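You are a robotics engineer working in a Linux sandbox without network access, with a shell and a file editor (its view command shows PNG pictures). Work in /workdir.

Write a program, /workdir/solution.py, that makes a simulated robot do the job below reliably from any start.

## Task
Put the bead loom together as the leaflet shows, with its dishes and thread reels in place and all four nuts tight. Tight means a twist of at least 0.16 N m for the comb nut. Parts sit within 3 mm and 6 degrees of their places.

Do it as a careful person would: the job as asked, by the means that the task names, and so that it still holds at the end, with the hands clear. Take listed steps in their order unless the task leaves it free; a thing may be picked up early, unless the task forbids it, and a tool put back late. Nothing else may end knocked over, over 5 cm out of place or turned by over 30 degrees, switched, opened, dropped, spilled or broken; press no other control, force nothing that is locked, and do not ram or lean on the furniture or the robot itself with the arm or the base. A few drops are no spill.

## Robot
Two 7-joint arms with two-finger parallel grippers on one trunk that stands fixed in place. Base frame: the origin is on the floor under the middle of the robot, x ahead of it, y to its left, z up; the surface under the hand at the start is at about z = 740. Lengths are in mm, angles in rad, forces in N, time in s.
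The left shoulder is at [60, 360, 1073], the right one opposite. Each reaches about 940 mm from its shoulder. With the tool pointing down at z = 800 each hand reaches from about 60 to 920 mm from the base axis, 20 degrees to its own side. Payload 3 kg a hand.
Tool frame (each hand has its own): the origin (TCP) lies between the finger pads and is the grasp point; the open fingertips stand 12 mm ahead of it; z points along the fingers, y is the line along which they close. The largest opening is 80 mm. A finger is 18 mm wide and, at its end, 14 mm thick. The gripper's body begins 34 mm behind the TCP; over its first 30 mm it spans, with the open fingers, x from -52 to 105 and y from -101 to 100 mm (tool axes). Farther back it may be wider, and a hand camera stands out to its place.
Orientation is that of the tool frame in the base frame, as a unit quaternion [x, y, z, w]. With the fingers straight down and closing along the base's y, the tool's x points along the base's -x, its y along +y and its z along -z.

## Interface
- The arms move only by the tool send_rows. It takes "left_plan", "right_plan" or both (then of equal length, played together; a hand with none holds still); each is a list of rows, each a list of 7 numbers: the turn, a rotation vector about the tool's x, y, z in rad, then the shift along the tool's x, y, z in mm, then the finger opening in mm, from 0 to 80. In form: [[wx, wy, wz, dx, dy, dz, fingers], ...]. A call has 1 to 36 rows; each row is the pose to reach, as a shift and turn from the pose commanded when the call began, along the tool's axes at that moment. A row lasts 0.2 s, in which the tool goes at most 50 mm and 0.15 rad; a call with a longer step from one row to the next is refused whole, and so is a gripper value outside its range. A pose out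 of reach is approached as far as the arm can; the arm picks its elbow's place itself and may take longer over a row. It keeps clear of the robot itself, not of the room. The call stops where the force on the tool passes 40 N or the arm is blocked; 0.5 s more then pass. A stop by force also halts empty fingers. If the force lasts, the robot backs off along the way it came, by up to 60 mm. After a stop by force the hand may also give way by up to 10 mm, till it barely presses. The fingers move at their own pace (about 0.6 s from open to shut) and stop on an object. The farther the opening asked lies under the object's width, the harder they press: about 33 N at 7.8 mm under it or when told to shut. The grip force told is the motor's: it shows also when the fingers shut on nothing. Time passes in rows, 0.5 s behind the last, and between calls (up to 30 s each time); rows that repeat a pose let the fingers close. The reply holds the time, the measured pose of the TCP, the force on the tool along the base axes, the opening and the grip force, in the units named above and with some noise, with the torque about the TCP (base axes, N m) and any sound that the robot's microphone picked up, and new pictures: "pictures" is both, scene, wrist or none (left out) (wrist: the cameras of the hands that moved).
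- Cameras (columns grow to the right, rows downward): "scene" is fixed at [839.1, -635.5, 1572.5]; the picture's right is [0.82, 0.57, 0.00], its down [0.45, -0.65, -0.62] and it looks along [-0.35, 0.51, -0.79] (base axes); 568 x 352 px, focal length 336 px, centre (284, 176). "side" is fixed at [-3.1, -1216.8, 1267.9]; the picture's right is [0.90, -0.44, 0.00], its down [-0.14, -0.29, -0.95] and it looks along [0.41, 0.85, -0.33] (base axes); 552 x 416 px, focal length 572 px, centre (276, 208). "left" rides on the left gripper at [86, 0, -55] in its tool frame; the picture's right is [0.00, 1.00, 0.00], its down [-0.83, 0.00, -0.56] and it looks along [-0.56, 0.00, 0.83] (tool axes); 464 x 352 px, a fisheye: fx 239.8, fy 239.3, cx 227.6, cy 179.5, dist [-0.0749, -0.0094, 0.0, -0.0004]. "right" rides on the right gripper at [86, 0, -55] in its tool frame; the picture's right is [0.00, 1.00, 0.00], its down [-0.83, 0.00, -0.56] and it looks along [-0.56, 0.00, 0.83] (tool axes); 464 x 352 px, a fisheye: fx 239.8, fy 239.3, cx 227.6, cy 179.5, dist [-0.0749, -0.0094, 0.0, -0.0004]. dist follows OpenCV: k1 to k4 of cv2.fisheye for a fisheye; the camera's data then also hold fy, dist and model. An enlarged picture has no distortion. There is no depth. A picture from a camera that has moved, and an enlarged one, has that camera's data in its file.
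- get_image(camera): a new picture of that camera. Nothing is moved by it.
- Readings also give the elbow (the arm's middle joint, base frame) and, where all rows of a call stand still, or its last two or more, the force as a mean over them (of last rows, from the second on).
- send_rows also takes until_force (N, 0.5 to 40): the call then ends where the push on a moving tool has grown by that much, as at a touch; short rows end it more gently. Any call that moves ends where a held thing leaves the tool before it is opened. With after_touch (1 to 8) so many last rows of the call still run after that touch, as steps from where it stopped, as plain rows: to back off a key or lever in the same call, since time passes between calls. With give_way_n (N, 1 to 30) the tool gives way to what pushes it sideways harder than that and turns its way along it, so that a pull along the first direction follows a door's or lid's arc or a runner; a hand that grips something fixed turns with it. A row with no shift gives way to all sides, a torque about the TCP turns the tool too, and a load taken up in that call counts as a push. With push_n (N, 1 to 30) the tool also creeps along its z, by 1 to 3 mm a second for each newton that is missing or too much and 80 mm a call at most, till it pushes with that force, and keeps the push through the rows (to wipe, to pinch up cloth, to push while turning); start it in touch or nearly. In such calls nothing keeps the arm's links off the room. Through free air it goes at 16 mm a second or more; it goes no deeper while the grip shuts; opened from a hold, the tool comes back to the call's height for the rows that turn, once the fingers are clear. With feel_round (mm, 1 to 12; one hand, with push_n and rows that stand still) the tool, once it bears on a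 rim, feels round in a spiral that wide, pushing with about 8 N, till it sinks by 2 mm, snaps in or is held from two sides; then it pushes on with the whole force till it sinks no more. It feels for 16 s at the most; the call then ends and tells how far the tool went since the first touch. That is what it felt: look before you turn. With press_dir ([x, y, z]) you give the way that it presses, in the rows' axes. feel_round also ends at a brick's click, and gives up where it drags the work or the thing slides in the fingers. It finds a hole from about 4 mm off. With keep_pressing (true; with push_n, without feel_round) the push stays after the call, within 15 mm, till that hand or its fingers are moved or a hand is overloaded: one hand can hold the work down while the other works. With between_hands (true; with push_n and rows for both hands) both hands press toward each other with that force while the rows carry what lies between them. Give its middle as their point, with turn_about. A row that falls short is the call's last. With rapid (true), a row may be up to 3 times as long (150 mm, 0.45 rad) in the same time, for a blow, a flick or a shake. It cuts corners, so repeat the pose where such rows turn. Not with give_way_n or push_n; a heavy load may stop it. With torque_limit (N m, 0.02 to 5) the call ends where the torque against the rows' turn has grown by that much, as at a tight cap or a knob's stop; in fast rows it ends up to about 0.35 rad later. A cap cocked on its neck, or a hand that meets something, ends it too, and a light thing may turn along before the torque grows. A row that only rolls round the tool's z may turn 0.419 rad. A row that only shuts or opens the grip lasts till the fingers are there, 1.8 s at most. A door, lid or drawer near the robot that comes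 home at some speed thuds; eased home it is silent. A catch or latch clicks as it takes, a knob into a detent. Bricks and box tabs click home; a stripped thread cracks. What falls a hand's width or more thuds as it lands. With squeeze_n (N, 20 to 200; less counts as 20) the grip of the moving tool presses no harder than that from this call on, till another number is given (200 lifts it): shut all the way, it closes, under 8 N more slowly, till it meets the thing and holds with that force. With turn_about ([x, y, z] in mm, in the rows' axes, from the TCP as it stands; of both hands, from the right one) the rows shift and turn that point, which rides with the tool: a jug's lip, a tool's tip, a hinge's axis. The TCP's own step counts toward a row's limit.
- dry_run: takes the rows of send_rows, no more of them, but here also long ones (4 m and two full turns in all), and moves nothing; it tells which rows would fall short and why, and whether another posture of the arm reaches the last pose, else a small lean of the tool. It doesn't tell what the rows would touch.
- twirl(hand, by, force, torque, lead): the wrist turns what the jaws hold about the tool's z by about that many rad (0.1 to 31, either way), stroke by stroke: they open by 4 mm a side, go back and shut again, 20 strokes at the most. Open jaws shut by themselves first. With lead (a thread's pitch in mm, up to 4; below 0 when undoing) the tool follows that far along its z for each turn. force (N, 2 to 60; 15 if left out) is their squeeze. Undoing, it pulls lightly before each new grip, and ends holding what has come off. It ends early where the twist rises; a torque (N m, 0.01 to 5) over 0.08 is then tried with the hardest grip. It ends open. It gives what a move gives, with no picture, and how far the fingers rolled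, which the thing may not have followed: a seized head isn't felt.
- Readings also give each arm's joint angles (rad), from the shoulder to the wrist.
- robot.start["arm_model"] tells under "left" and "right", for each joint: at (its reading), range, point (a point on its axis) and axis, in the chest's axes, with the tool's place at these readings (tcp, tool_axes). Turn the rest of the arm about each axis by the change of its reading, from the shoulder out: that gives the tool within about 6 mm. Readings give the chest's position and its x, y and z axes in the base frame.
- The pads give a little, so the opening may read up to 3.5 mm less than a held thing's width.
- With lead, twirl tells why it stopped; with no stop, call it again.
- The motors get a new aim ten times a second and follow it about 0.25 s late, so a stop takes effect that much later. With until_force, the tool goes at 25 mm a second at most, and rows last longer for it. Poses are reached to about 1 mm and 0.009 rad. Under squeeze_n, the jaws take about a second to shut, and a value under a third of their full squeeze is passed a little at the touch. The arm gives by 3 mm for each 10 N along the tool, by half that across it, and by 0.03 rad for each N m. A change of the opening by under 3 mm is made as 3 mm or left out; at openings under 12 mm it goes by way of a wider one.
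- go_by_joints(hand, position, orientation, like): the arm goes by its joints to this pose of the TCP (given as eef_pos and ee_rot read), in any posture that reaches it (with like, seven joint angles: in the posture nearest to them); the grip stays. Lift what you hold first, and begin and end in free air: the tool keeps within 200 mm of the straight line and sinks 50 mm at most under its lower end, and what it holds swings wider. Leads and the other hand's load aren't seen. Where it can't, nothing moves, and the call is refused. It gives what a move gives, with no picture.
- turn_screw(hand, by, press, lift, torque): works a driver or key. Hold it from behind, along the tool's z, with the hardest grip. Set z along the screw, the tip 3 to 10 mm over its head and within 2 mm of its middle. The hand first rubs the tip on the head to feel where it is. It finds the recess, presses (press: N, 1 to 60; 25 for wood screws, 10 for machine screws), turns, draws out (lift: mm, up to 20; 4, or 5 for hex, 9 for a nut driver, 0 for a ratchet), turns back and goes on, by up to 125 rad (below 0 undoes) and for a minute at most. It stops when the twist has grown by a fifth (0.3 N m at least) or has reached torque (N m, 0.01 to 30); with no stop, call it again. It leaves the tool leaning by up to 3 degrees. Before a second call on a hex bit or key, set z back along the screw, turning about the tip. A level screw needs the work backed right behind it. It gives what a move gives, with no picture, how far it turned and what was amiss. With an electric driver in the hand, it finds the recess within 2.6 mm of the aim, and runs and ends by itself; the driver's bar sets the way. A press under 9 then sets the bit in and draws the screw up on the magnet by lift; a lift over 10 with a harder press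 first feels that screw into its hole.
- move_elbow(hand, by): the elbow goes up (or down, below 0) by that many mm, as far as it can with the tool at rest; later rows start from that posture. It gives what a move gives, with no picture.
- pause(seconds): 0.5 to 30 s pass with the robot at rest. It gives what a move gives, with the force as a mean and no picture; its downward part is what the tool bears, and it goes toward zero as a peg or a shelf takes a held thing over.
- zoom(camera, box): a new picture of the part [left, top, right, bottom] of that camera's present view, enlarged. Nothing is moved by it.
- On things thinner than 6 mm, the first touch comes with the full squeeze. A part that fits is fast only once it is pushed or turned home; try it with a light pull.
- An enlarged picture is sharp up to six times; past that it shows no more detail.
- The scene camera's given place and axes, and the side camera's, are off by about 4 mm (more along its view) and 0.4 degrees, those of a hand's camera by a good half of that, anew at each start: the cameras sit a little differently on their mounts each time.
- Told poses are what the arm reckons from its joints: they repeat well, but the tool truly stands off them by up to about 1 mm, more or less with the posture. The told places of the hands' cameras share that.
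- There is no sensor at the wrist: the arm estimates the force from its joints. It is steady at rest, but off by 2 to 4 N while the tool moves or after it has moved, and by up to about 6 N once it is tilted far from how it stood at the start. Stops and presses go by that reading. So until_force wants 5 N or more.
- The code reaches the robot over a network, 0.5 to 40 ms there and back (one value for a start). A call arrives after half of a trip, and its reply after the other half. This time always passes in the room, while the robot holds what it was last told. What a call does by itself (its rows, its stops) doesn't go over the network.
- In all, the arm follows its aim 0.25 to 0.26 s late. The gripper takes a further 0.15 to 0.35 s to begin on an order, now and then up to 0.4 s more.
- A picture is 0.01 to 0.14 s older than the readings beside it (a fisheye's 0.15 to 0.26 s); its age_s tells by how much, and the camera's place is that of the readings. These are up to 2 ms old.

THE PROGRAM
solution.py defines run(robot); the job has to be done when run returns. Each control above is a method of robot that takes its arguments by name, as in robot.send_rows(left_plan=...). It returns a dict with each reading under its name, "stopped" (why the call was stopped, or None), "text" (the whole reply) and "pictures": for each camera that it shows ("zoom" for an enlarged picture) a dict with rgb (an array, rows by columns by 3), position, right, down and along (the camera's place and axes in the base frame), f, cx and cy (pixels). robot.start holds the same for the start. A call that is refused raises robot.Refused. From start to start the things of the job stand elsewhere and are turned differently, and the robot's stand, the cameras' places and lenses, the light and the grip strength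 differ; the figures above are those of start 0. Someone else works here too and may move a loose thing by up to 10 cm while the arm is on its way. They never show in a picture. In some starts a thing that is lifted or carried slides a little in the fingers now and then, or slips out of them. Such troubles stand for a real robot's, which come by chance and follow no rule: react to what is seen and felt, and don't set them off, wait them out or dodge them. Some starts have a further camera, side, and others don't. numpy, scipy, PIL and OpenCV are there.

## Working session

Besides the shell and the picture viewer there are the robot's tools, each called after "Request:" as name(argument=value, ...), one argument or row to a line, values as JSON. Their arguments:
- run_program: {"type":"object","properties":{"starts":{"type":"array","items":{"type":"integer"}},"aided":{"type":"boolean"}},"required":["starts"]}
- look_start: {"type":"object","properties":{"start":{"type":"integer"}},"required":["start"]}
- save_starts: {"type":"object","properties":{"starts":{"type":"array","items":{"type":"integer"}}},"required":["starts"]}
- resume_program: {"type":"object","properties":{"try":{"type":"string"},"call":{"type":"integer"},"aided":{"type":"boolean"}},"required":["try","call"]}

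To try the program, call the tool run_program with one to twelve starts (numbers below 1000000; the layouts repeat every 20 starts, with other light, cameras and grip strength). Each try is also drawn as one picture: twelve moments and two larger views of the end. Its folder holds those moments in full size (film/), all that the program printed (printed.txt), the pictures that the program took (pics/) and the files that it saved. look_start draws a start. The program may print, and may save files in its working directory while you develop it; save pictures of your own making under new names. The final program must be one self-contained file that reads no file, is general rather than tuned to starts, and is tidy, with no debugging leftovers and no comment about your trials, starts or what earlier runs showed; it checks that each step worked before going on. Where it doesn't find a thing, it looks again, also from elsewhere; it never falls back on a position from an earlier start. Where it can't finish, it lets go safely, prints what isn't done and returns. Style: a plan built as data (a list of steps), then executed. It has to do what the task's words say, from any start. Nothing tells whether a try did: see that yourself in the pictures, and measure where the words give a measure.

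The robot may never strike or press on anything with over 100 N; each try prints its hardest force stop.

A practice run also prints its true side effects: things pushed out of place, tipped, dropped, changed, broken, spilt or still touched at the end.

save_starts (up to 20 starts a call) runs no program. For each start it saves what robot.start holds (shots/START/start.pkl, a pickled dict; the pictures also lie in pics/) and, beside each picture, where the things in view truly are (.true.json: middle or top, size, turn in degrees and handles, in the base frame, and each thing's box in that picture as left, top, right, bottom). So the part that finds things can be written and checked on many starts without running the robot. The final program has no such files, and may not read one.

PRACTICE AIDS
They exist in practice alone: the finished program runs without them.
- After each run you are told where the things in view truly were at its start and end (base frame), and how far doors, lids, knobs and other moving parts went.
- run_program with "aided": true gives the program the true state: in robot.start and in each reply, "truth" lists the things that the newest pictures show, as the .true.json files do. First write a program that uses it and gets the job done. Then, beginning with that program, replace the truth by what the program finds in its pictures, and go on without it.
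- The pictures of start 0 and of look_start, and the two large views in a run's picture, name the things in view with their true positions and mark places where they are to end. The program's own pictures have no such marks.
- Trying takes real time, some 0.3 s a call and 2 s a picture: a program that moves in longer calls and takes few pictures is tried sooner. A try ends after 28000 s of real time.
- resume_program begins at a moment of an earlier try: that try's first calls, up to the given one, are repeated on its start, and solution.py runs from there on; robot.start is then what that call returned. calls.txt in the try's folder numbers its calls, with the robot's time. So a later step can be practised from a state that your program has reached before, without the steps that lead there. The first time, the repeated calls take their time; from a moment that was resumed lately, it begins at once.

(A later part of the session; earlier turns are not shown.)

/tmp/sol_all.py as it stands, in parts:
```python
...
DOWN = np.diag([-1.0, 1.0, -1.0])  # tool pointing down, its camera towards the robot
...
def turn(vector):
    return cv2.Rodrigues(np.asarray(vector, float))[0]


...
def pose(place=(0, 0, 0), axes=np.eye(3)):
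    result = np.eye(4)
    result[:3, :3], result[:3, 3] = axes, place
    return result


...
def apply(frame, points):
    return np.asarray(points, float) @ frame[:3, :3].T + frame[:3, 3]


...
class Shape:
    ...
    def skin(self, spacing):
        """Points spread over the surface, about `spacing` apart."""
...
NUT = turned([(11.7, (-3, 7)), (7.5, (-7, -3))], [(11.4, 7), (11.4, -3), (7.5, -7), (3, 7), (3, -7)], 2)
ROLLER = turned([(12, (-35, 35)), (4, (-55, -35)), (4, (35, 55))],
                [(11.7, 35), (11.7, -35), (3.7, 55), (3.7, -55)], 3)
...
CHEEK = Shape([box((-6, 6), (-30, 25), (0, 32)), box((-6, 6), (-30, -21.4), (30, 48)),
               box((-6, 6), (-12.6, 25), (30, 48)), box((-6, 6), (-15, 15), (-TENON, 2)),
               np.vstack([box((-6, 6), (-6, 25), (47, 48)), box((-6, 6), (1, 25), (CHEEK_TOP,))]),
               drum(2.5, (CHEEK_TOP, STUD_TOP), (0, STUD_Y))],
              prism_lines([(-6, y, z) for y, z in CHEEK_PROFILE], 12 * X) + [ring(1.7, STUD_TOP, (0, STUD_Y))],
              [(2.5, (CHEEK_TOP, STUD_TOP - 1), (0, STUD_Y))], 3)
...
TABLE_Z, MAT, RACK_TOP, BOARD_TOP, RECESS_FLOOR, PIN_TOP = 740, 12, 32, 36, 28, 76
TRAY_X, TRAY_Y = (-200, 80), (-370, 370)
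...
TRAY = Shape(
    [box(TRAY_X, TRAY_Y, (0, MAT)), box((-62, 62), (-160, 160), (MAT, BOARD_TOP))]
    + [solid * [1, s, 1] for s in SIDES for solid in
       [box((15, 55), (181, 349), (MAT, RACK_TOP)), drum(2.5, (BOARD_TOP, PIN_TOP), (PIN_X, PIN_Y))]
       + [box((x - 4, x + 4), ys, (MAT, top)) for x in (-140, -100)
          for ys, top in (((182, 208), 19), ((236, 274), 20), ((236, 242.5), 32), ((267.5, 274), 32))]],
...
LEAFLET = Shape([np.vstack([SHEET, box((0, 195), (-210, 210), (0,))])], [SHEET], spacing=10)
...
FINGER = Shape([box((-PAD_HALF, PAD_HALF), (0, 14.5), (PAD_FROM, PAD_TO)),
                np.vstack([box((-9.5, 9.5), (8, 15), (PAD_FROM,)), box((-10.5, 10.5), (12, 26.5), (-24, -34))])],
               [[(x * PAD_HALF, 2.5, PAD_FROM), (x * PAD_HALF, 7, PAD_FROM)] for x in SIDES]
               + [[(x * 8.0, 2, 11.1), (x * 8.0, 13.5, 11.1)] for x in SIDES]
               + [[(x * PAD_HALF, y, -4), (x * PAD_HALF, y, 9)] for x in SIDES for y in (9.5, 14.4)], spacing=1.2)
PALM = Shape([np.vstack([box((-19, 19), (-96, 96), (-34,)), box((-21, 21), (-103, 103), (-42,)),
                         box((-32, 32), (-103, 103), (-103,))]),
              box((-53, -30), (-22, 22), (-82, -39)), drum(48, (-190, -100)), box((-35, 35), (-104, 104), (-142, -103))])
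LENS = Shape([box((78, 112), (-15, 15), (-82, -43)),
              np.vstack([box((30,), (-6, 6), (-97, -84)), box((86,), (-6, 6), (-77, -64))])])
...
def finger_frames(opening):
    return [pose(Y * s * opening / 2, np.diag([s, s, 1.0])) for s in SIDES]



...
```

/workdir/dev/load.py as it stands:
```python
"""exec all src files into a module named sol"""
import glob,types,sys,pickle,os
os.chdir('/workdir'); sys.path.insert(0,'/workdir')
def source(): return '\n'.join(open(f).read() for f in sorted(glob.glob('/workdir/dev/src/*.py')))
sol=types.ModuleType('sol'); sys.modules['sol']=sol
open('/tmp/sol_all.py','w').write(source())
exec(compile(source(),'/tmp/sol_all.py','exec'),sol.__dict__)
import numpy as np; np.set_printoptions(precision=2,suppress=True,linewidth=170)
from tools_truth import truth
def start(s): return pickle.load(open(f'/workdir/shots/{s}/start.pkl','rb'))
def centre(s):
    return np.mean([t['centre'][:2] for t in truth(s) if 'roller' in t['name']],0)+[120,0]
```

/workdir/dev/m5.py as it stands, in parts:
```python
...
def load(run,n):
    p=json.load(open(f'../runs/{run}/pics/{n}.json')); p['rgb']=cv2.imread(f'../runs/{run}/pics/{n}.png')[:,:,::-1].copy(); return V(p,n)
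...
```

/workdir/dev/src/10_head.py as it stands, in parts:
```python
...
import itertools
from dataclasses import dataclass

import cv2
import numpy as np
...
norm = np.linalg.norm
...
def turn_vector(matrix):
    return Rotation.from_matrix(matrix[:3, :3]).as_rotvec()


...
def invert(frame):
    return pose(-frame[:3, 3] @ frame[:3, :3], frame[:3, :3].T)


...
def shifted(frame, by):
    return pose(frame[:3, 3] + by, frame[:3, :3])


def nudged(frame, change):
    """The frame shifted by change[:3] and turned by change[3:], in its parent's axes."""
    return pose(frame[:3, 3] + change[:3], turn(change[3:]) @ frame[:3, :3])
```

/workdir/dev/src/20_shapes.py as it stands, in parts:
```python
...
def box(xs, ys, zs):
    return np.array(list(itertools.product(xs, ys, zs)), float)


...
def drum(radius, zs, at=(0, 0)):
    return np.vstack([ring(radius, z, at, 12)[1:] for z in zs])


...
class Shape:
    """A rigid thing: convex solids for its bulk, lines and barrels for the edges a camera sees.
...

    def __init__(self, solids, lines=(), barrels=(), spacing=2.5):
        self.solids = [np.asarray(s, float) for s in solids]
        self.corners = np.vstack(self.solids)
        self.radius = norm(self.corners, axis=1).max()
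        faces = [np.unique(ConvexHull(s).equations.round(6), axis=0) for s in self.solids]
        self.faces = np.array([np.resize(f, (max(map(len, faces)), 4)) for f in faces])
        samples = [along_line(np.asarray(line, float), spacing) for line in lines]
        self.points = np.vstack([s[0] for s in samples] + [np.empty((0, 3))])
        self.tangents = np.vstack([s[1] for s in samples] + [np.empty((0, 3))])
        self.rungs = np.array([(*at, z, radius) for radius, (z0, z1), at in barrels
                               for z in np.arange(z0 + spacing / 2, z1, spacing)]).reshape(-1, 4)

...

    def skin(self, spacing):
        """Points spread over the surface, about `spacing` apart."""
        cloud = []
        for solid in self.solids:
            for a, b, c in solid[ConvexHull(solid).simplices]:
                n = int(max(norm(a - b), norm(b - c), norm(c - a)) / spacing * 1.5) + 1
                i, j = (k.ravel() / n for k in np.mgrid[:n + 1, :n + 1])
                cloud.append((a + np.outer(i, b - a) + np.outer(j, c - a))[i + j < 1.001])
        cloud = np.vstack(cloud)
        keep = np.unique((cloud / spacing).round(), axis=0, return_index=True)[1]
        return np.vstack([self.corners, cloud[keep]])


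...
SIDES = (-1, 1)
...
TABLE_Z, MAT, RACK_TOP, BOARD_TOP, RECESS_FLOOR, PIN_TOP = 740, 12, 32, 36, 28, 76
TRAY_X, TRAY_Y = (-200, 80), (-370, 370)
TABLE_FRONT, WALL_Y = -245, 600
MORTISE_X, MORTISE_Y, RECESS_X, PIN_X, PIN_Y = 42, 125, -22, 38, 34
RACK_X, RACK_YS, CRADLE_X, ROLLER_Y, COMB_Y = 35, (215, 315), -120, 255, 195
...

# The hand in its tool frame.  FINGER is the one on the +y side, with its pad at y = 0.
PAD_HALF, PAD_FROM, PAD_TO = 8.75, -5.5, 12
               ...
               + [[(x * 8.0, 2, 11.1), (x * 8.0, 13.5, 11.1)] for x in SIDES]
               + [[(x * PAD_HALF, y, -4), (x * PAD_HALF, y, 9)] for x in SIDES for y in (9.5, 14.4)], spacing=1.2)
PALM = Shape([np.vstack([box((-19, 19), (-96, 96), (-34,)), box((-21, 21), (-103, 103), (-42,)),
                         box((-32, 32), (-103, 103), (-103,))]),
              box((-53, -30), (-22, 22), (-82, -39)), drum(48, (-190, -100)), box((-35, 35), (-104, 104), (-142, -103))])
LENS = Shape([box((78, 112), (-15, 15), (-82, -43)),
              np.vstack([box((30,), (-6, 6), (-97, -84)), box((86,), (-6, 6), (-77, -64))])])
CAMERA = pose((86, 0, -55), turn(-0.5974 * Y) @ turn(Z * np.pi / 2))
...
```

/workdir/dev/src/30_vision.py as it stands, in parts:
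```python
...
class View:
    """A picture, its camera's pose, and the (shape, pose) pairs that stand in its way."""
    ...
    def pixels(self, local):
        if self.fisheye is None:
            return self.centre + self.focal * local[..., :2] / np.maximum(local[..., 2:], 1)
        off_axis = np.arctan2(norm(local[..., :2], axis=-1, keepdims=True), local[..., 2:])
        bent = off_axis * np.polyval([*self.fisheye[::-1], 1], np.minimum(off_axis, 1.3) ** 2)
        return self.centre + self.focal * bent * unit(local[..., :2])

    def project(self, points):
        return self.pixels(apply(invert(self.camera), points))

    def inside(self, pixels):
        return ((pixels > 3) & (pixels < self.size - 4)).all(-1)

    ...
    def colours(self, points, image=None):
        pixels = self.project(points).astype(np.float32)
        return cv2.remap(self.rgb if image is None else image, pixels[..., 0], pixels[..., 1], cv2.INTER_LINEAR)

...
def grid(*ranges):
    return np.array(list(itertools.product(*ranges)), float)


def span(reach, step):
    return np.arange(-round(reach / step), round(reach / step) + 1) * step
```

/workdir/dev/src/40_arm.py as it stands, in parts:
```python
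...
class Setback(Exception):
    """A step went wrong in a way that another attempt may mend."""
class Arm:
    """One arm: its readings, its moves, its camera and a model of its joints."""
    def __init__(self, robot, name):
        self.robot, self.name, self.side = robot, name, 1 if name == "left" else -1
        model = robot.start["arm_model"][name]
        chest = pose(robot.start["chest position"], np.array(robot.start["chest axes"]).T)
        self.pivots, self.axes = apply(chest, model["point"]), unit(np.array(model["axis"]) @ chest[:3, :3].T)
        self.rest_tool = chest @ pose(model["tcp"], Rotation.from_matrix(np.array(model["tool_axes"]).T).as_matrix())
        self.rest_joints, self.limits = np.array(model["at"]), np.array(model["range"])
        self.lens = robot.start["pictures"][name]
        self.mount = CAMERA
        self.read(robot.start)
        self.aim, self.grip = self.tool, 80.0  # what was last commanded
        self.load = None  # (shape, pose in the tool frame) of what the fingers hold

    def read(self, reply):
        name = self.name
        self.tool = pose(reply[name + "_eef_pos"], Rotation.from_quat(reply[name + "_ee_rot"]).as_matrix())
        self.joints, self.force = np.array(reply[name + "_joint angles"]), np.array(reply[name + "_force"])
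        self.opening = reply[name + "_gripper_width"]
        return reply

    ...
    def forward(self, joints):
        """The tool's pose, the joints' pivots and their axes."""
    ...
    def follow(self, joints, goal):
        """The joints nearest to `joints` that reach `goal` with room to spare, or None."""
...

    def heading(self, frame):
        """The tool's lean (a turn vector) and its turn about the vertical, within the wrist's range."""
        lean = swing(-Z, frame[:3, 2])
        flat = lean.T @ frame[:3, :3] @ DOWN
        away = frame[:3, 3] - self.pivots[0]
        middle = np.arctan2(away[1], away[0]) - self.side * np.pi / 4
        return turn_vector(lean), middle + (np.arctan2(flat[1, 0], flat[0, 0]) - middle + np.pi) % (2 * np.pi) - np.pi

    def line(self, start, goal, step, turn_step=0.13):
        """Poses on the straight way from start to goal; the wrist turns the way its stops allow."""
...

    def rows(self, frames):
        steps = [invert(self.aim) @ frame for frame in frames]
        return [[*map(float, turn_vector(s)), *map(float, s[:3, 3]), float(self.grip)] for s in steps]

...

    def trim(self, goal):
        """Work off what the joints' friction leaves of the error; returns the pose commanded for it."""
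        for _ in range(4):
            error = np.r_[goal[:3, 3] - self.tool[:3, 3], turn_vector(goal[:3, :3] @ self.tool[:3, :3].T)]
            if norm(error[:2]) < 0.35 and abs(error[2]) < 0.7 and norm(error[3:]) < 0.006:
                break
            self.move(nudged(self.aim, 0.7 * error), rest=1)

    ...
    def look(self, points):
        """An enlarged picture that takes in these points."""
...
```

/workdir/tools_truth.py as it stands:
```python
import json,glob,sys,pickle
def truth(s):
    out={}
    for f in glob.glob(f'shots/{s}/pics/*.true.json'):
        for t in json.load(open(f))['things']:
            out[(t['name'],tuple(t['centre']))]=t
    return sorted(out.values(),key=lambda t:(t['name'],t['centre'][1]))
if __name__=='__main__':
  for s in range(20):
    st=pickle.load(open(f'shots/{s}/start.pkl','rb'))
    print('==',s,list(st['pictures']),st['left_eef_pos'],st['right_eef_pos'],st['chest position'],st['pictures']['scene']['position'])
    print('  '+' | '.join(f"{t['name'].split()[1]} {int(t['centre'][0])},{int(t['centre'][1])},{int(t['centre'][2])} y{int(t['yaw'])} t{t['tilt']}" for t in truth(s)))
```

View /workdir/v/a.png

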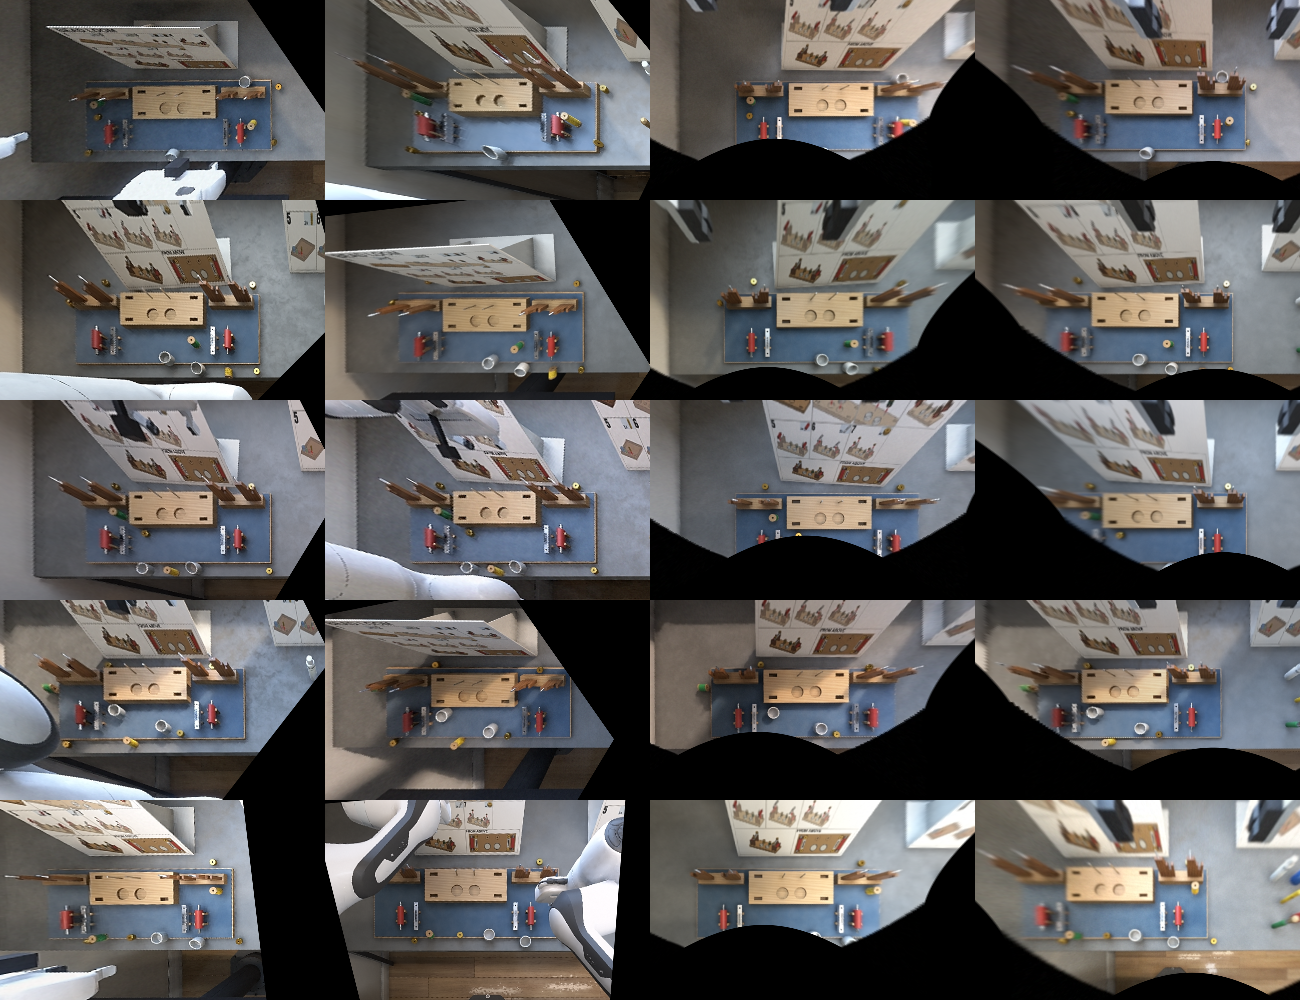

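```bash
cd /workdir && cat > dev/src/35_find.py <<'E'
def tints(rgb):
    """Masks of the colours that matter here, for an array of pixels."""
    r, g, b = np.moveaxis(rgb.astype(np.float32) + 6, -1, 0)
    return {"blue": (b > 1.3 * r) & (b > 1.05 * g),
            "red": (r > 1.9 * g) & (r > 1.7 * b) & (g < 1.25 * b),
            "wood": (r > 1.22 * b) & (r > 1.05 * g) & (r < 1.5 * g) & (b > 0.55 * g),
            "yellow": (g > 1.8 * b) & (r > 0.95 * g) & (r < 1.55 * g),
            "green": (g > 1.35 * r) & (g > 1.2 * b)}


def find_tray(views, cell=4.0):
    """The tray's pose to about a centimetre, from its blue mat and wooden board, and how well they match."""
    xs, ys = np.arange(-100, 1300, cell), np.arange(-900, 900, cell)
    shown = {}
    for tint, height in (("blue", MAT), ("wood", BOARD_TOP)):
        points = grid(xs, ys, [TABLE_Z + height]).reshape(len(xs), len(ys), 3)
        seen = sum(view.inside(view.project(points)) for view in views)
        shown[tint] = (sum(tints(view.colours(points))[tint] for view in views) / np.maximum(seen, 1)).astype(np.float32)
    reach = span(460, cell)
    best = (0, None)
    for yaw in span(0.6, 0.02):
        x, y, _ = (grid(reach, reach, [0]) @ turn(Z * yaw)).T.reshape(3, len(reach), len(reach))
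        off_mat = np.maximum(np.abs(x - np.mean(TRAY_X)) - np.ptp(TRAY_X) / 2, np.abs(y) - TRAY_Y[1])
        off_board = np.maximum(np.abs(x) - 62, np.abs(y) - 160)
        regions = {"blue": ((off_mat < 0) & (off_board > 0), (off_mat > 0) & (off_mat < 40) | (off_board < 0)),
                   "wood": (off_board < 0, (off_board > 0) & (off_board < 20))}
        match = sum(cv2.matchTemplate(shown[tint], (on / on.sum() - off / off.sum()).astype(np.float32), cv2.TM_CCORR)
                    for tint, (on, off) in regions.items()) / 2
        i, j = np.unravel_index(match.argmax(), match.shape)
        if match[i, j] > best[0]:
            best = match[i, j], pose((xs[i] + reach[-1], ys[j] + reach[-1], TABLE_Z), turn(Z * yaw))
    return best[1], best[0]

E
python3 - <<'E'
p='/workdir/dev/src/30_vision.py'; s=open(p).read()
s=s.replace("    return np.array(list(itertools.product(*ranges)), float)\n","    return np.stack(np.meshgrid(*ranges, indexing=\"ij\"), -1).reshape(-1, len(ranges)).astype(float)\n")
open(p,'w').write(s)
E
cat > dev/t_tray.py <<'E'
from load import *
from sol import *
import time
for s in range(20):
    st=start(s); out=[]
    for cams in (list(st['pictures']),['scene'],['left','right']):
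        t=time.time()
        f,q=find_tray([View(st['pictures'][c]) for c in cams])
        out.append(f"{f[:2,3]-centre(s)} yaw {np.arctan2(f[1,0],f[0,0]):.2f} q {q:.2f}")
    print(s,' | '.join(out),f'{time.time()-t:.1f}s')
E
cd dev && python3 t_tray.py
```

```text
0 [1. 1.] yaw 0.00 q 0.64 | [ 1. -3.] yaw 0.00 q 0.76 | [-3.  1.] yaw 0.00 q 0.70 0.7s
1 [-15.  -3.] yaw 0.06 q 0.35 | [  1. -11.] yaw 0.00 q 0.50 | [-15.   1.] yaw 0.00 q 0.39 0.7s
2 [-1.  1.] yaw 0.00 q 0.50 | [3. 1.] yaw 0.00 q 0.65 | [-1. -3.] yaw 0.00 q 0.62 0.9s
3 [ 3. -1.] yaw 0.00 q 0.63 | [-5. -9.] yaw 0.00 q 0.52 | [ 3. -1.] yaw 0.00 q 0.72 0.7s
4 [-3.  1.] yaw 0.00 q 0.70 | [ 1. 13.] yaw 0.00 q 0.65 | [ 1. -3.] yaw 0.00 q 0.71 0.7s
5 [-5. -3.] yaw 0.00 q 0.59 | [ 3. -3.] yaw 0.00 q 0.44 | [-1. -3.] yaw 0.00 q 0.66 0.7s
6 [1. 5.] yaw 0.00 q 0.56 | [9. 5.] yaw 0.00 q 0.69 | [1. 1.] yaw 0.00 q 0.67 0.7s
7 [-1.  1.] yaw 0.00 q 0.68 | [-1. -7.] yaw 0.00 q 0.58 | [-1.  1.] yaw 0.00 q 0.75 0.8s
8 [-3.  1.] yaw 0.00 q 0.63 | [-19.  13.] yaw 0.00 q 0.56 | [-3.  1.] yaw 0.00 q 0.75 0.7s
9 [1. 5.] yaw 0.00 q 0.68 | [9. 5.] yaw 0.00 q 0.75 | [-3.  5.] yaw 0.00 q 0.68 0.7s
10 [-3. -5.] yaw 0.00 q 0.69 | [ 1. -9.] yaw 0.00 q 0.65 | [-3. -1.] yaw 0.00 q 0.57 0.7s
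11 [1. 1.] yaw 0.00 q 0.58 | [-23.   9.] yaw 0.00 q 0.51 | [1. 5.] yaw 0.00 q 0.70 0.7s
12 [-1. -3.] yaw 0.00 q 0.56 | [-13.   9.] yaw 0.00 q 0.47 | [-1. -3.] yaw 0.00 q 0.64 0.7s
13 [-3.  1.] yaw 0.00 q 0.59 | [-11.   5.] yaw 0.00 q 0.50 | [1. 1.] yaw 0.00 q 0.65 0.6s
14 [1. 5.] yaw 0.00 q 0.55 | [9. 1.] yaw 0.00 q 0.60 | [-3.  5.] yaw 0.00 q 0.56 0.7s
15 [3. 3.] yaw 0.00 q 0.62 | [ 7. 11.] yaw 0.00 q 0.59 | [-1. -1.] yaw 0.00 q 0.67 0.7s
16 [-1.  3.] yaw 0.00 q 0.63 | [-1.  7.] yaw 0.00 q 0.60 | [-1.  7.] yaw 0.00 q 0.62 0.7s
17 [-3. -1.] yaw 0.00 q 0.64 | [-3.  3.] yaw 0.00 q 0.76 | [-3. -1.] yaw 0.00 q 0.77 0.6s
18 [1. 1.] yaw 0.00 q 0.64 | [9. 9.] yaw 0.00 q 0.71 | [-3. -3.] yaw 0.00 q 0.71 0.8s
19 [-1.  1.] yaw 0.00 q 0.69 | [-1.  5.] yaw 0.00 q 0.74 | [-1.  1.] yaw 0.00 q 0.68 0.7s
```

```bash
cd /workdir && cat runs/007_start0/printed.txt | cut -c1-420; cat runs/007_start0/calls.txt | tail -22 | cut -c1-200; ls runs/007_start0/pics | head -50 | tr '\n' ' '
```

```text
above t 84.6 [593.8, -208.6, 841.0] F [1.6, 1.1, -0.2] T [-0.19, 0.23, 0.19] w 22.8 33.1 stop  {}
insert t 88.6 [593.9, -208.9, 812.2] F [1.2, 0.6, 1.7] T [-0.21, 0.06, 0.14] w 22.8 33.2 stop stopped in row 17 (right hand): the force on the tool changed by as much as was asked; the commanded pose now lies on the row's line, as far {}
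open t 89.8 [593.6, -208.3, 812.1] F [1.2, 0.0, 1.4] T [-0.06, 0.06, 0.1] w 33.6 0.0 stop  {}
[([595.0, -208.0, 812.0], 90.0, 90, [800.0, 824.0])]
at comb t 95.8 [473.3, -259.9, 769.5] F [1.7, -0.2, 2.0] T [-0.05, 0.07, 0.1] w 29.6 0.0 stop  {}
shut t 97.0 [473.3, -259.8, 769.5] F [1.9, 0.0, 2.1] T [-0.03, 0.06, 0.09] w 15.6 33.0 stop  {}
lift t 99.3 [473.8, -261.0, 900.7] F [2.4, 1.2, -0.4] T [-0.35, 0.21, -0.03] w 15.2 33.2 stop  {}
insert t 103.6 [595.0, -178.1, 874.3] F [2.0, 0.9, 1.7] T [-0.04, 0.29, -0.04] w 15.6 32.9 stop stopped in row 5 (right hand): the force on the tool changed by as much as was asked; the commanded pose now lies on the row's line, as far  {}
feel t 112.3 [594.2, -176.5, 868.4] F [2.2, -0.2, 2.4] T [-0.3, 0.22, 0.06] w 15.2 33.2 stop stopped in row 5 (right hand): it sank and bears again, or is held from two sides; the commanded pose is now the measured one {'the right tool went since the first touch': [-1.1, 1.5, -6.0]}
open t 113.5 [594.2, -176.5, 868.8] F [1.7, 0.3, 0.4] T [-0.41, 0.08, 0.03] w 24.4 0.0 stop  {}
[([596.0, -178.0, 866.0], -91.0, 9, [849.0, 883.0]), ([427.0, -444.0, 751.0], 18.0, 59, [733.0, 768.0]), ([649.0, -464.0, 747.0], -150.0, 0, [740.0, 754.0])]
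at nut t 120.2 [647.1, -465.2, 763.7] F [2.1, 1.6, 2.7] T [-0.12, 0.34, 0.01] w 40.4 0.1 stop stopped in row 6 (right hand): the force on the tool passed its limit at 40 N (the readings are from after the stop); the commanded pose is  {'stops so far': '1, the hardest at 40 N'}
shut t 121.4 [649.6, -465.1, 760.9] F [4.1, 3.0, 13.9] T [-0.13, 0.28, -0.04] w 22.0 33.4 stop  {'stops so far': '1, the hardest at 40 N'}
lift t 124.2 [647.5, -466.0, 920.1] F [2.3, 0.0, -1.0] T [-0.16, 0.11, 0.17] w 22.0 33.3 stop  {'stops so far': '1, the hardest at 40 N'}
touch t 129.9 [552.4, -179.5, 878.5] F [0.6, 1.6, 2.8] T [-0.24, -0.01, 0.07] w 22.0 32.8 stop stopped in row 8 (right hand): the force on the tool changed by as much as was asked; the commanded pose now lies on the row's line, as far  {'stops so far': '1, the hardest at 40 N'}
twirl t 193.5 [552.0, -179.0, 877.9] F [1.9, 0.7, -0.5] T [-0.07, 0.0, 0.14] w 35.2 0.0 stop  {'stops so far': '1, the hardest at 40 N', 'fingers rolled': 17.802, 'strokes': 7}
['clock: 193.5', 'stops so far: 1, the hardest at 40 N', 'fingers rolled: 17.802', 'strokes: 7']
[([427.0, -444.0, 751.0], 18.0, 58, [733.0, 768.0]), ([552.0, -179.0, 864.0], -83.0, 0, [857.0, 871.0])]
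twirl t 255.0 [551.0, -180.2, 878.4] F [2.4, 0.6, 1.3] T [-0.09, 0.27, -0.06] w 35.2 0.0 stop  {'stops so far': '1, the hardest at 40 N', 'fingers rolled': 15.708, 'strokes': 6}
['clock: 255.0', 'stops so far: 1, the hardest at 40 N', 'fingers rolled: 15.708', 'strokes: 6']
[([427.0, -444.0, 751.0], 19.0, 58, [733.0, 768.0]), ([552.0, -179.0, 862.0], 96.0, 0, [855.0, 869.0])]
twirl t 305.5 [550.7, -180.6, 877.1] F [2.1, 1.4, 1.0] T [-0.28, 0.25, 0.2] w 35.2 0.0 stop the twist at the wrist rose to the torque asked for {'stops so far': '1, the hardest at 40 N', 'fingers rolled': 7.243, 'strokes': 5}
['clock: 305.5', 'stops so far: 1, the hardest at 40 N', 'fingers rolled: 7.243', 'strokes: 5', 'stopped: the twist at the wrist rose to the torque asked for']
[([427.0, -444.0, 751.0], 19.0, 58, [733.0, 768.0]), ([552.0, -179.0, 861.0], 85.0, 0, [854.0, 868.0])]
twirl t 319.4 [550.4, -180.5, 877.3] F [2.1, -0.1, -0.4] T [-0.06, 0.14, 0.04] w 35.2 0.0 stop the twist at the wrist rose to the torque asked for {'stops so far': '1, the hardest at 40 N', 'fingers rolled': 0.646, 'strokes': 2}
['clock: 319.4', 'stops so far: 1, the hardest at 40 N', 'fingers rolled: 0.646', 'strokes: 2', 'stopped: the twist at the wrist rose to the torque asked for']
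[([427.0, -444.0, 751.0], 19.0, 57, [733.0, 768.0]), ([552.0, -179.0, 861.0], 83.0, 0, [854.0, 868.0])]
twirl t 334.3 [550.2, -180.5, 877.5] F [1.9, 0.0, 0.8] T [0.0, 0.15, -0.06] w 35.2 0.0 stop the twist at the wrist rose to the torque asked for {'stops so far': '1, the hardest at 40 N', 'fingers rolled': 0.925, 'strokes': 2}
['clock: 334.3', 'stops so far: 1, the hardest at 40 N', 'fingers rolled: 0.925', 'strokes: 2', 'stopped: the twist at the wrist rose to the torque asked for']
[([427.0, -444.0, 751.0], 19.0, 57, [733.0, 768.0]), ([552.0, -179.0, 861.0], 83.0, 0, [854.0, 868.0])]
86 124.2 s zoom
87 124.2 s zoom
88 126.7 s send_rows
89 127.8 s send_rows
90 127.8 s zoom
91 129.9 s send_rows
92 129.9 s zoom
93 193.5 s twirl
94 193.5 s get_image
95 193.5 s zoom
96 255.0 s twirl
97 255.1 s get_image
98 255.1 s zoom
99 305.5 s twirl
100 305.5 s get_image
101 305.5 s zoom
102 319.4 s twirl
103 319.4 s get_image
104 319.4 s zoom
105 334.3 s twirl
106 334.3 s get_image
107 334.4 s zoom
066_right.json 066_right.png 067_scene.json 067_scene.png 068_side.json 068_side.png 070_zoom.json 070_zoom.png 075_side.json 075_side.png 079_zoom.json 079_zoom.png 084_zoom.json 084_zoom.png 085_zoom.json 085_zoom.png 088_zoom.json 088_zoom.png 094_side.json 094_side.png 095_zoom.json 095_zoom.png 099_zoom.json 099_zoom.png 103_zoom.json 103_zoom.png 104_zoom.json 104_zoom.png 108_zoom.json 108_zoom.png 110_zoom.json 110_zoom.png 113_side.json 113_side.png 114_zoom.json 114_zoom.png 117_side.json 117_side.png 118_zoom.json 118_zoom.png 121_side.json 121_side.png 122_zoom.json 122_zoom.png 124_side.json 124_side.png 125_zoom.json 125_zoom.png 128_side.json 128_side.png 
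```

```bash
cd /workdir && grep -h "commanded pose" runs/*/printed.txt | sed 's/.*stop stopped/stopped/' | cut -c1-330 | sort | uniq | head; cat > dev/src/50_room.py <<'E'
# ---------------------------------------------------------------------- room

class Relief:
    """The height of all that stands on the table, for telling what a hand would meet."""

    CELL, ORIGIN, SIZE = 2.0, np.array([-300, -1000]), np.array([850, 1000])

    def __init__(self, things):
        self.height, self.widened = np.full(self.SIZE, TABLE_Z, np.float32), {}
        for shape, frame in things:
            for solid, faces in zip(shape.solids, shape.faces):
                cells = self.cells(apply(frame, solid))
                window = tuple(slice(low, high + 1) for low, high in zip(cells.min(0), cells.max(0)))
                places = np.moveaxis(np.mgrid[window], 0, -1) * self.CELL + self.ORIGIN
                normals = faces[:, :3] @ frame[:3, :3].T
                level = np.abs(normals[:, 2]) < 0.05
                room = normals @ frame[:3, 3] - faces[:, 3] - places @ normals[:, :2].T
                room[..., level] += 0.7 - normals[level, 2] * apply(frame, solid)[:, 2].mean()
                bounds = room[..., ~level] / normals[~level, 2]
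                top, bottom = bounds[..., normals[~level, 2] > 0].min(-1), bounds[..., normals[~level, 2] < 0].max(-1)
                within = (room[..., level] > 0).all(-1) & (top > bottom)
                self.height[window] = np.maximum(self.height[window], np.where(within, top, 0))

    def cells(self, points):
        return np.clip(((points[..., :2] - self.ORIGIN) / self.CELL).round().astype(int), 0, self.SIZE - 1)

    def under(self, points, margin=0):
        """The height of the highest thing within `margin`, sideways, of each point."""
        if margin not in self.widened:
            size = 2 * int(margin / self.CELL) + 1
            self.widened[margin] = cv2.dilate(self.height, cv2.getStructuringElement(cv2.MORPH_ELLIPSE, (size, size)))
        cells = self.cells(points)
        return self.widened[margin][cells[..., 0], cells[..., 1]]

    def gap(self, frames, points, margin):
        """For each frame, how far the points that it carries stay above things."""
        placed = points @ frames[:, :3, :3].transpose(0, 2, 1) + frames[:, None, :3, 3]
        return (placed[..., 2] - self.under(placed, margin)).min(1)

    def spare(self, tools, opening, margin):
        """For each tool pose, the height that the hand has to spare; below zero it does not fit."""
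        fingers = np.vstack([apply(frame, FINGER_SKIN) for frame in finger_frames(opening)])
        return np.minimum(self.gap(tools, fingers, margin) - 1, self.gap(tools, PALM_SKIN, margin + 4) - 4)


FINGER_SKIN = FINGER.skin(5)
PALM_SKIN = np.vstack([PALM.skin(14), LENS.skin(12)])
PALM_SKIN = PALM_SKIN[(PALM_SKIN[:, 2] > -105) | (np.abs(PALM_SKIN[:, :2]) > [30, 45]).any(1)]

E
cat > dev/t_rel.py <<'E'
from load import *
from sol import *
import time
print(len(FINGER_SKIN),len(PALM_SKIN))
tray=pose((595,-65,740))
t=time.time()
R=Relief([(TRAY,tray),(LEAFLET,tray@pose((115,0,0),turn(Z*.1))),(CHEEK,tray@pose((42,125,36))),(NUT,tray@pose((-150,0,30),turn(X*.7))),(ROLLER,tray@pose((-120,255,32),turn(Y*np.pi/2)))])
print(time.time()-t); t=time.time()
print(R.spare(np.array([pose((500,0,z),DOWN) for z in range(760,1760)]),30,2)[:10],time.time()-t)
t=time.time(); R.under(np.zeros(3),70); print(time.time()-t)
cv2.imwrite('v/a.png',np.clip((R.height[300:700,250:700]-740)*2.5,0,255).astype(np.uint8)[::-1,::-1])
E
cd dev && python3 t_rel.py
```

```text
STOPPED stopped in row 13 (right hand): the force on the tool changed by as much as was asked; the commanded pose now lies on the row's line, as far along as the tool got
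STOPPED stopped in row 3 (left hand): the arm was blocked (forearm on something outside); the commanded pose is now the measured one
STOPPED stopped in row 5 (right hand): the force on the tool changed by as much as was asked; the commanded pose now lies on the row's line, as far along as the tool got
stopped in row 13 (right hand): the force on the tool changed by as much as was asked; the commanded pose now lies on the row's line, as far along as the tool got
stopped in row 13 (right hand): the force on the tool changed by as much as was asked; the commanded pose now lies on the row's line, as far along as the tool got {"right joints allow a turn about the tool's z of": [4.014, -3.142], 'stopped in row 13 (right hand)': "the force on the tool changed by as much as was asked; the comm
stopped in row 17 (right hand): the force on the tool changed by as much as was asked; the commanded pose now lies on the row's line, as far {}
stopped in row 5 (right hand): it sank and bears again, or is held from two sides; the commanded pose is now the measured one {"right joints allow a turn about the tool's z of": [4.014, -2.967], 'the right tool went since the first touch': [1.8, -2.5, -16.1], 'stopped in row 5 (right hand)': 'it sank and bears again, or is held 
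stopped in row 5 (right hand): it sank and bears again, or is held from two sides; the commanded pose is now the measured one {'the right tool went since the first touch': [-1.1, 1.5, -6.0]}
stopped in row 5 (right hand): the force on the tool changed by as much as was asked; the commanded pose now lies on the row's line, as far  {}
stopped in row 5 (right hand): the force on the tool changed by as much as was asked; the commanded pose now lies on the row's line, as far along as the tool got
177 678
0.019745826721191406
[-5. -4. -3. -2. -1.  0.  1.  2.  3.  4.] 0.06929731369018555
0.17613673210144043
```

View /workdir/v/a.png

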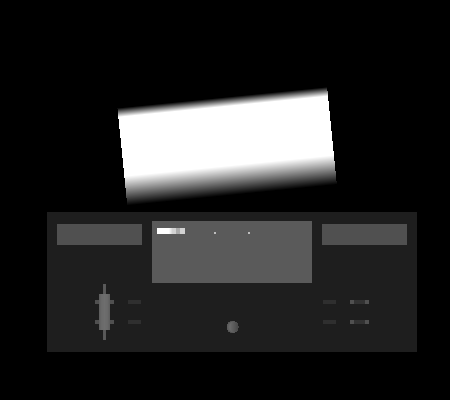

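```bash
cd /workdir && python3 - <<'E'
p='dev/src/50_room.py'; s=open(p).read()
i=s.index('    def spare(self')
s=s[:i]+'''    def spare(self, tools, opening, margin, load=None):
        """For each tool pose, the height that the hand and its load have to spare; below zero they do not fit."""
        points = [apply(frame, FINGER.skin) for frame in finger_frames(opening)]
        if load:
            points.append(apply(load[1], load[0].skin))
        return np.minimum(self.gap(tools, np.vstack(points), margin) - 1, self.gap(tools, HAND_SKIN, margin + 4) - 4)

    def hides(self, points, eyes, margin=0):
        """Which points have something between them and the eyes (one eye, or one for each point)."""
        rays = eyes - points
        rays = rays / np.maximum(rays[..., 2:], 1)
        hidden = np.zeros(rays.shape[:-1], bool)
        for height in np.r_[2:40:4, 40:130:8]:
            samples = points + height * rays
            hidden |= samples[..., 2] < self.under(samples, margin)
        return hidden


class Room:
    """What is known of the workplace: the arms, the tray, the leaflet and the parts."""

    def __init__(self, robot):
        self.robot, self.arms = robot, [Arm(robot, name) for name in ("left", "right")]
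        self.table = self.tray = self.leaflet = None
        self.parts = []

    def things(self, without=None):
        """(shape, pose) pairs of all that stands on the table."""
        fixed = [(TRAY, self.tray), (LEAFLET, self.leaflet)]
        loose = [(part.kind.shape, part.frame) for part in self.parts if part is not without]
        return [(shape, frame) for shape, frame in fixed + loose if frame is not None]

    def relief(self, without=None):
        bounds = [(SURROUNDINGS, self.table)] + [(BACKDROP, self.table)] * (self.leaflet is None)
        return Relief(bounds + self.things(without))

    def arms_for(self, place):
        """The arms, the better placed one first."""
        return sorted(self.arms, key=lambda arm: norm(arm.pivots[0] - place))


# -------------------------------------------------------------------- travel

def raised(frame, level):
    return shifted(frame, Z * max(0, level - frame[2, 3]))


def route(arm, relief, start, joints, goal, opening, load):
    """The lowest safe way up, across and down: its corners and the joints at its end, or None."""
    for level in np.arange(min(start[2, 3], goal[2, 3]), TABLE_Z + 420, 12):
        corners = [start, raised(start, level), raised(goal, level), goal]
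        across = np.array(corners[1:2] + arm.line(*corners[1:3], 14, 0.12))
        if relief.spare(across, opening, 10, load).min() > 8:
            break
    else:
        return None
    for frame in (f for a, b in zip(corners, corners[1:]) for f in arm.line(a, b, 60, 0.25)):
        joints = arm.follow(joints, frame)
        if joints is None or relief.gap(np.eye(4)[None], arm.link_skin(joints), 14)[0] < 0:
            return None
    return corners[1:], joints


def travel(room, arm, goal, relief, opening=None):
    """Take the hand to `goal`, clear of everything.  Returns False, with nothing moved, if there is no way."""
    opening = arm.opening if opening is None else opening
    for other in room.arms:
        if other is not arm and not other.parked:
            park(room, other)
    way = route(arm, relief, arm.aim, arm.joints, goal, opening, arm.load)
    if not way or not arm.reaches(way[0]):
        return False
    arm.parked = False
    arm.tour(way[0], None if arm.load else opening)
    return True


def park(room, arm):
    arm.parked = True
    home = pose((360, 380 * arm.side, TABLE_Z + 330), DOWN)
    way = route(arm, room.relief(), arm.aim, arm.joints, home, arm.opening, arm.load)
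    arm.tour(way[0] if way else [raised(arm.aim, home[2, 3]), home])


def vantage(point, yaw, slant, distance):
    """The upright tool pose whose camera sees `point` from this far, `slant` off the vertical."""
    axes = turn(Z * yaw)
    eye = point + distance * axes @ [-np.sin(slant), 0, np.cos(slant)]
    return pose(eye - axes @ DOWN @ CAMERA[:3, 3], axes @ DOWN)


def go_and_look(room, arm, relief, points, yaw, slant, distance=135):
    """A picture of the points from the free and open viewpoint that is nearest to the one asked for."""
    middle = (points.min(0) + points.max(0)) / 2
    options = grid(span(np.pi, np.pi / 6)[1:], [0, 0.25, 0.5], [0, 30, 70, 120, 190])
    tools = np.array([vantage(middle, yaw + a, slant + (0.2 - slant) * b, distance + c) for a, b, c in options])
    opening = arm.opening if arm.load else 80
    eyes = (tools @ CAMERA)[:, None, :3, 3]
    lifted = np.c_[points[:, :2], np.maximum(points[:, 2], relief.under(points))]
    cost = np.abs(options) @ [0.3, 2 * slant, 0.012] + 4 * relief.hides(lifted, eyes).mean(1)
    cost[(relief.spare(tools, opening, 10, arm.load) < 8) | ~arm.may_reach(tools)] = np.inf
    for i in np.argsort(cost)[:min(25, np.isfinite(cost).sum())]:
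        if travel(room, arm, tools[i], relief, opening):
            return arm.look(points)
    raise Setback(f"the {arm.name} camera finds no viewpoint")

'''
open(p,'w').write(s)

p='dev/src/20_shapes.py'; s=open(p).read()
s=s.replace('''    def __init__(self, solids, lines=(), barrels=(), spacing=2.5):
        self.solids = [np.asarray(s, float) for s in solids]
''','''    def __init__(self, solids, lines=(), barrels=(), spacing=2.5, mesh=6):
        self.solids, self.mesh = [np.asarray(s, float) for s in solids], mesh
''')
s=s.replace('''    def skin(self, spacing):
        """Points spread over the surface, about `spacing` apart."""''','''    @cached_property
    def skin(self):
        """Points spread over the surface, about `mesh` apart."""''')
s=s.replace("norm(c - a)) / spacing * 1.5)","norm(c - a)) / self.mesh * 1.5)").replace("(cloud / spacing).round()","(cloud / self.mesh).round()")
s=s.replace("for y in (9.5, 14.4)], spacing=1.2)","for y in (9.5, 14.4)], spacing=1.2, mesh=5)")
s=s.replace("box((-35, 35), (-104, 104), (-142, -103))])","box((-35, 35), (-104, 104), (-142, -103))], mesh=14)")
s=s.replace("box((86,), (-6, 6), (-77, -64))])])","box((86,), (-6, 6), (-77, -64))])], mesh=12)\nHAND_SKIN = np.vstack([PALM.skin, LENS.skin])")
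s=s.replace('''# The hand in its tool frame.''','''# Room that the arms keep out of: the wall on the left, the table's clutter on the right and,
# until the leaflet is measured, all that lies behind the tray.
SURROUNDINGS = Shape([box((-400, 700), (600, 750), (0, 1500)), box((-250, 700), (-850, -570), (0, 220)),
                      box((160, 700), (-850, -485), (0, 270))])
BACKDROP = Shape([np.vstack([box((90, 700), (-600, 600), (0,)), box((235, 700), (-600, 600), (262,))])])

# The hand in its tool frame.''')
s=s.replace("TABLE_FRONT, WALL_Y = -245, 600\n","")
open(p,'w').write(s)

p='dev/src/10_head.py'; s=open(p).read()
s=s.replace("from dataclasses import dataclass\n","from dataclasses import dataclass\nfrom functools import cached_property\n")
open(p,'w').write(s)

p='dev/src/40_arm.py'; s=open(p).read()
s=s.replace('''        self.load = None  # (shape, pose in the tool frame) of what the fingers hold
''','''        self.load = None  # (shape, pose in the tool frame) of what the fingers hold
        self.parked = False
''')
s=s.replace('''    def heading(self, frame):''','''    def may_reach(self, tools):
        """A quick test, for many tool poses at once, of the arm's length and the wrist's range."""
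        away = tools[:, :3, 3] - 207 * tools[:, :3, 2] - self.pivots[0]
        twist = np.arctan2(-tools[:, 0, 1], tools[:, 1, 1]) - np.arctan2(away[:, 1], away[:, 0]) + self.side * np.pi / 4
        return (norm(away, axis=1) < 790) & (np.cos(twist) > np.cos(2.7))

    def link_skin(self, joints):
        """Points on the underside of the wrist and the forearm."""
        tool, pivots, _ = self.forward(joints)
        middles = [apply(tool, -207 * Z), *np.linspace(pivots[5], pivots[3], 6)]
        return np.vstack([middle + np.vstack([drum(66, (-45,)), -75 * Z]) for middle in middles])

    def heading(self, frame):''')
i=s.index('    def rows(self'); j=s.index('    def trim(self')
s=s[:i]+'''    def plan(self, frames, grips):
        steps = [invert(self.aim) @ frame for frame in frames]
        return {self.name + "_plan": [[*map(float, turn_vector(step)), *map(float, step[:3, 3]), float(grip)]
                                      for step, grip in zip(steps, grips)]}

    def reaches(self, corners):
        """Whether the robot itself finds the way through these poses in reach."""
        frames = [f for a, b in zip([self.aim] + corners, corners) for f in self.line(a, b, 400, 0.8)]
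        return "fall short" not in self.robot.dry_run(**self.plan(frames, [self.grip] * len(frames)))["text"]

    def send(self, frames, grips=None, **options):
        """Play poses as rows.  Returns why the arm stopped early, or None."""
        grips = grips or [self.grip] * len(frames)
        for first in range(0, len(frames), 36):
            some = frames[first:first + 36]
            reply = self.read(self.robot.send_rows(**self.plan(some, grips[first:]), **options))
            self.grip = grips[first + len(some) - 1]
            astray = norm(self.tool[:3, 3] - some[-1][:3, 3]) > 2.5 or norm(turn_vector(invert(self.tool) @ some[-1])) > 0.02
            self.aim = self.tool if reply["stopped"] or astray else some[-1]
            if reply["stopped"]:
                return reply["stopped"]
        return None

    def tour(self, corners, opening=None):
        """Go up, across and down through free air; the fingers take their opening on the way across."""
        frames, grips = [], []
        for leg, (a, b) in enumerate(zip([self.aim] + corners, corners)):
            if leg == 1 and opening is not None:
                self.grip = float(opening)
            if leg == 1 or not np.allclose(a, b):
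                rows = self.line(a, b, 45 if leg == 1 else 30) + [b]
                frames, grips = frames + rows, grips + [self.grip] * len(rows)
        self.arrive(self.send(frames + frames[-1:], grips + grips[-1:]), corners[-1])

    def move(self, goal, step=20):
        """A short straight move through free air."""
        self.arrive(self.send(self.line(self.aim, goal, step) + [goal]), goal)

    def arrive(self, stopped, goal):
        if stopped or norm(self.tool[:3, 3] - goal[:3, 3]) > 10:
            raise Setback(f"the {self.name} arm did not get where it should: {stopped}")

'''+s[j:]
s=s.replace("self.move(nudged(self.aim, 0.7 * error), rest=1)","self.move(nudged(self.aim, 0.7 * error))")
s=s.replace('''"""Work off what the joints' friction leaves of the error; returns the pose commanded for it."""''','''"""Work off the error that the joints' friction leaves."""''')
open(p,'w').write(s)
E
cat > dev/build.py <<'E'
"""build.py [extra files...]: solution.py = src + extras"""
import glob,sys
src='\n'.join(open(f).read() for f in sorted(glob.glob('/workdir/dev/src/*.py')))
src+=''.join('\n\n'+open(f).read() for f in sys.argv[1:])
compile(src,'solution.py','exec')
open('/workdir/solution.py','w').write(src.rstrip()+'\n')
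E
cat > dev/x_collect.py <<'E'
import pickle, time, traceback
def pack(v):
    return dict(png=cv2.imencode('.png',v.rgb)[1],camera=v.camera,tool=v.tool,opening=v.opening,f=v.focal,cx=v.centre[0]+.5,cy=v.centre[1]+.5)
def run(robot):
    np.set_printoptions(precision=1,suppress=True)
    out={}
    try: collect(robot,out)
    except Exception: print(traceback.format_exc())
    pickle.dump(out,open('out.pkl','wb'))
def collect(robot,out):
    room=Room(robot)
    room.tray,q=find_tray([View(p) for p in robot.start['pictures'].values()]); room.tray=pose(room.tray[:3,3]); room.table=room.tray
    T=room.tray
    things={}
    for c in robot.start['pictures']:
        for t in robot.get_image(camera=c)['truth']: things[(t['name'],tuple(t['centre']))]=t
    out['truth']=list(things.values()); out['tray']=T
    class K: pass
    for s in SIDES:
        for y in RACK_YS:
            p=K(); p.kind=K(); p.kind.shape=CHEEK; p.frame=T@pose((RACK_X,s*y,RACK_TOP),np.diag([-s,-s,1.])); room.parts.append(p)
        p=K(); p.kind=K(); p.kind.shape=ROLLER; p.frame=T@pose((CRADLE_X,s*ROLLER_Y,32),turn(Y*np.pi/2)); room.parts.append(p)
    rel=room.relief()
    for arm in room.arms:
        n=arm.name; s=arm.side
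        def go(goal,op=80):
            ok=travel(room,arm,goal,rel,op)
            print(n,ok,goal[:3,3],'err',arm.tool[:3,3]-goal[:3,3],arm.joints)
            return ok
        for x in (-235,10):
            for y in (130,380)[::1 if x<0 else -1]:
                if go(vantage(apply(T,(x,s*y,0)),0,0,330)):
                    for k,xs in enumerate(((-30,115),(115,260))):
                        out[f'survey_{n}_{x}_{y}_{k}']=pack(arm.look(apply(T,box(np.add(xs,x),(s*y-135,s*y+135),(0,)))))
                    if x>0 and y==130:
                        out[f'leaf_{n}']=pack(arm.look(apply(T,box((90,200),(-300,300),(0,90)))))
        for k,(yaw,slant,op) in enumerate(((0,.2,80),(0,.7,50),(-s*1.57,.5,24),(-s*3.0,.3,80),(s*1.2,.5,24))):
            if go(vantage(apply(T,(0,s*80,BOARD_TOP)),yaw,slant,190),op):
                out[f'board_{n}_{k}']=pack(arm.look(apply(T,box((-66,66),(s*5,s*165),(BOARD_TOP,)))))
                if k<3:
                    for side in SIDES if op>30 else (0,):
                        out[f'finger_{n}_{k}_{side}']=pack(arm.look(apply(arm.tool,box((-14,14),(side*(op/2+7)-(16 if side else 32),side*(op/2+7)+(16 if side else 32)),(-12,16)))))
        for i,t in enumerate(out['truth']):
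            c=np.array(t['centre'])
            if (c[1]-T[1,3])*s>0 and any(k in t['name'] for k in('dish','reel','nut')):
                r=32 if 'dish' in t['name'] else 26
                pts=c+np.vstack([r*np.eye(3),-r*np.eye(3)])*[1,1,.6]
                for k,(yaw,slant) in enumerate(((0,.2),(0,.82),(-s*1.57,.82))):
                    try: out[f'thing_{i}_{k}']=dict(pack(go_and_look(room,arm,rel,pts+[0,0,0],yaw,slant,150)),arm=n)
                    except Setback as e: print(t,e)
    arm=room.arms[1]
    if travel(room,arm,pose(apply(T,(-120,-20,330)),turn(-Y*.35)@DOWN),rel,80):
        out['leaflet']=pack(arm.look(apply(T,box((120,270),(-230,230),(0,260)))))
    print('clock',robot.pause(seconds=0.5)['clock'])
E
python3 dev/build.py dev/x_collect.py
```

```text
(no output)
```

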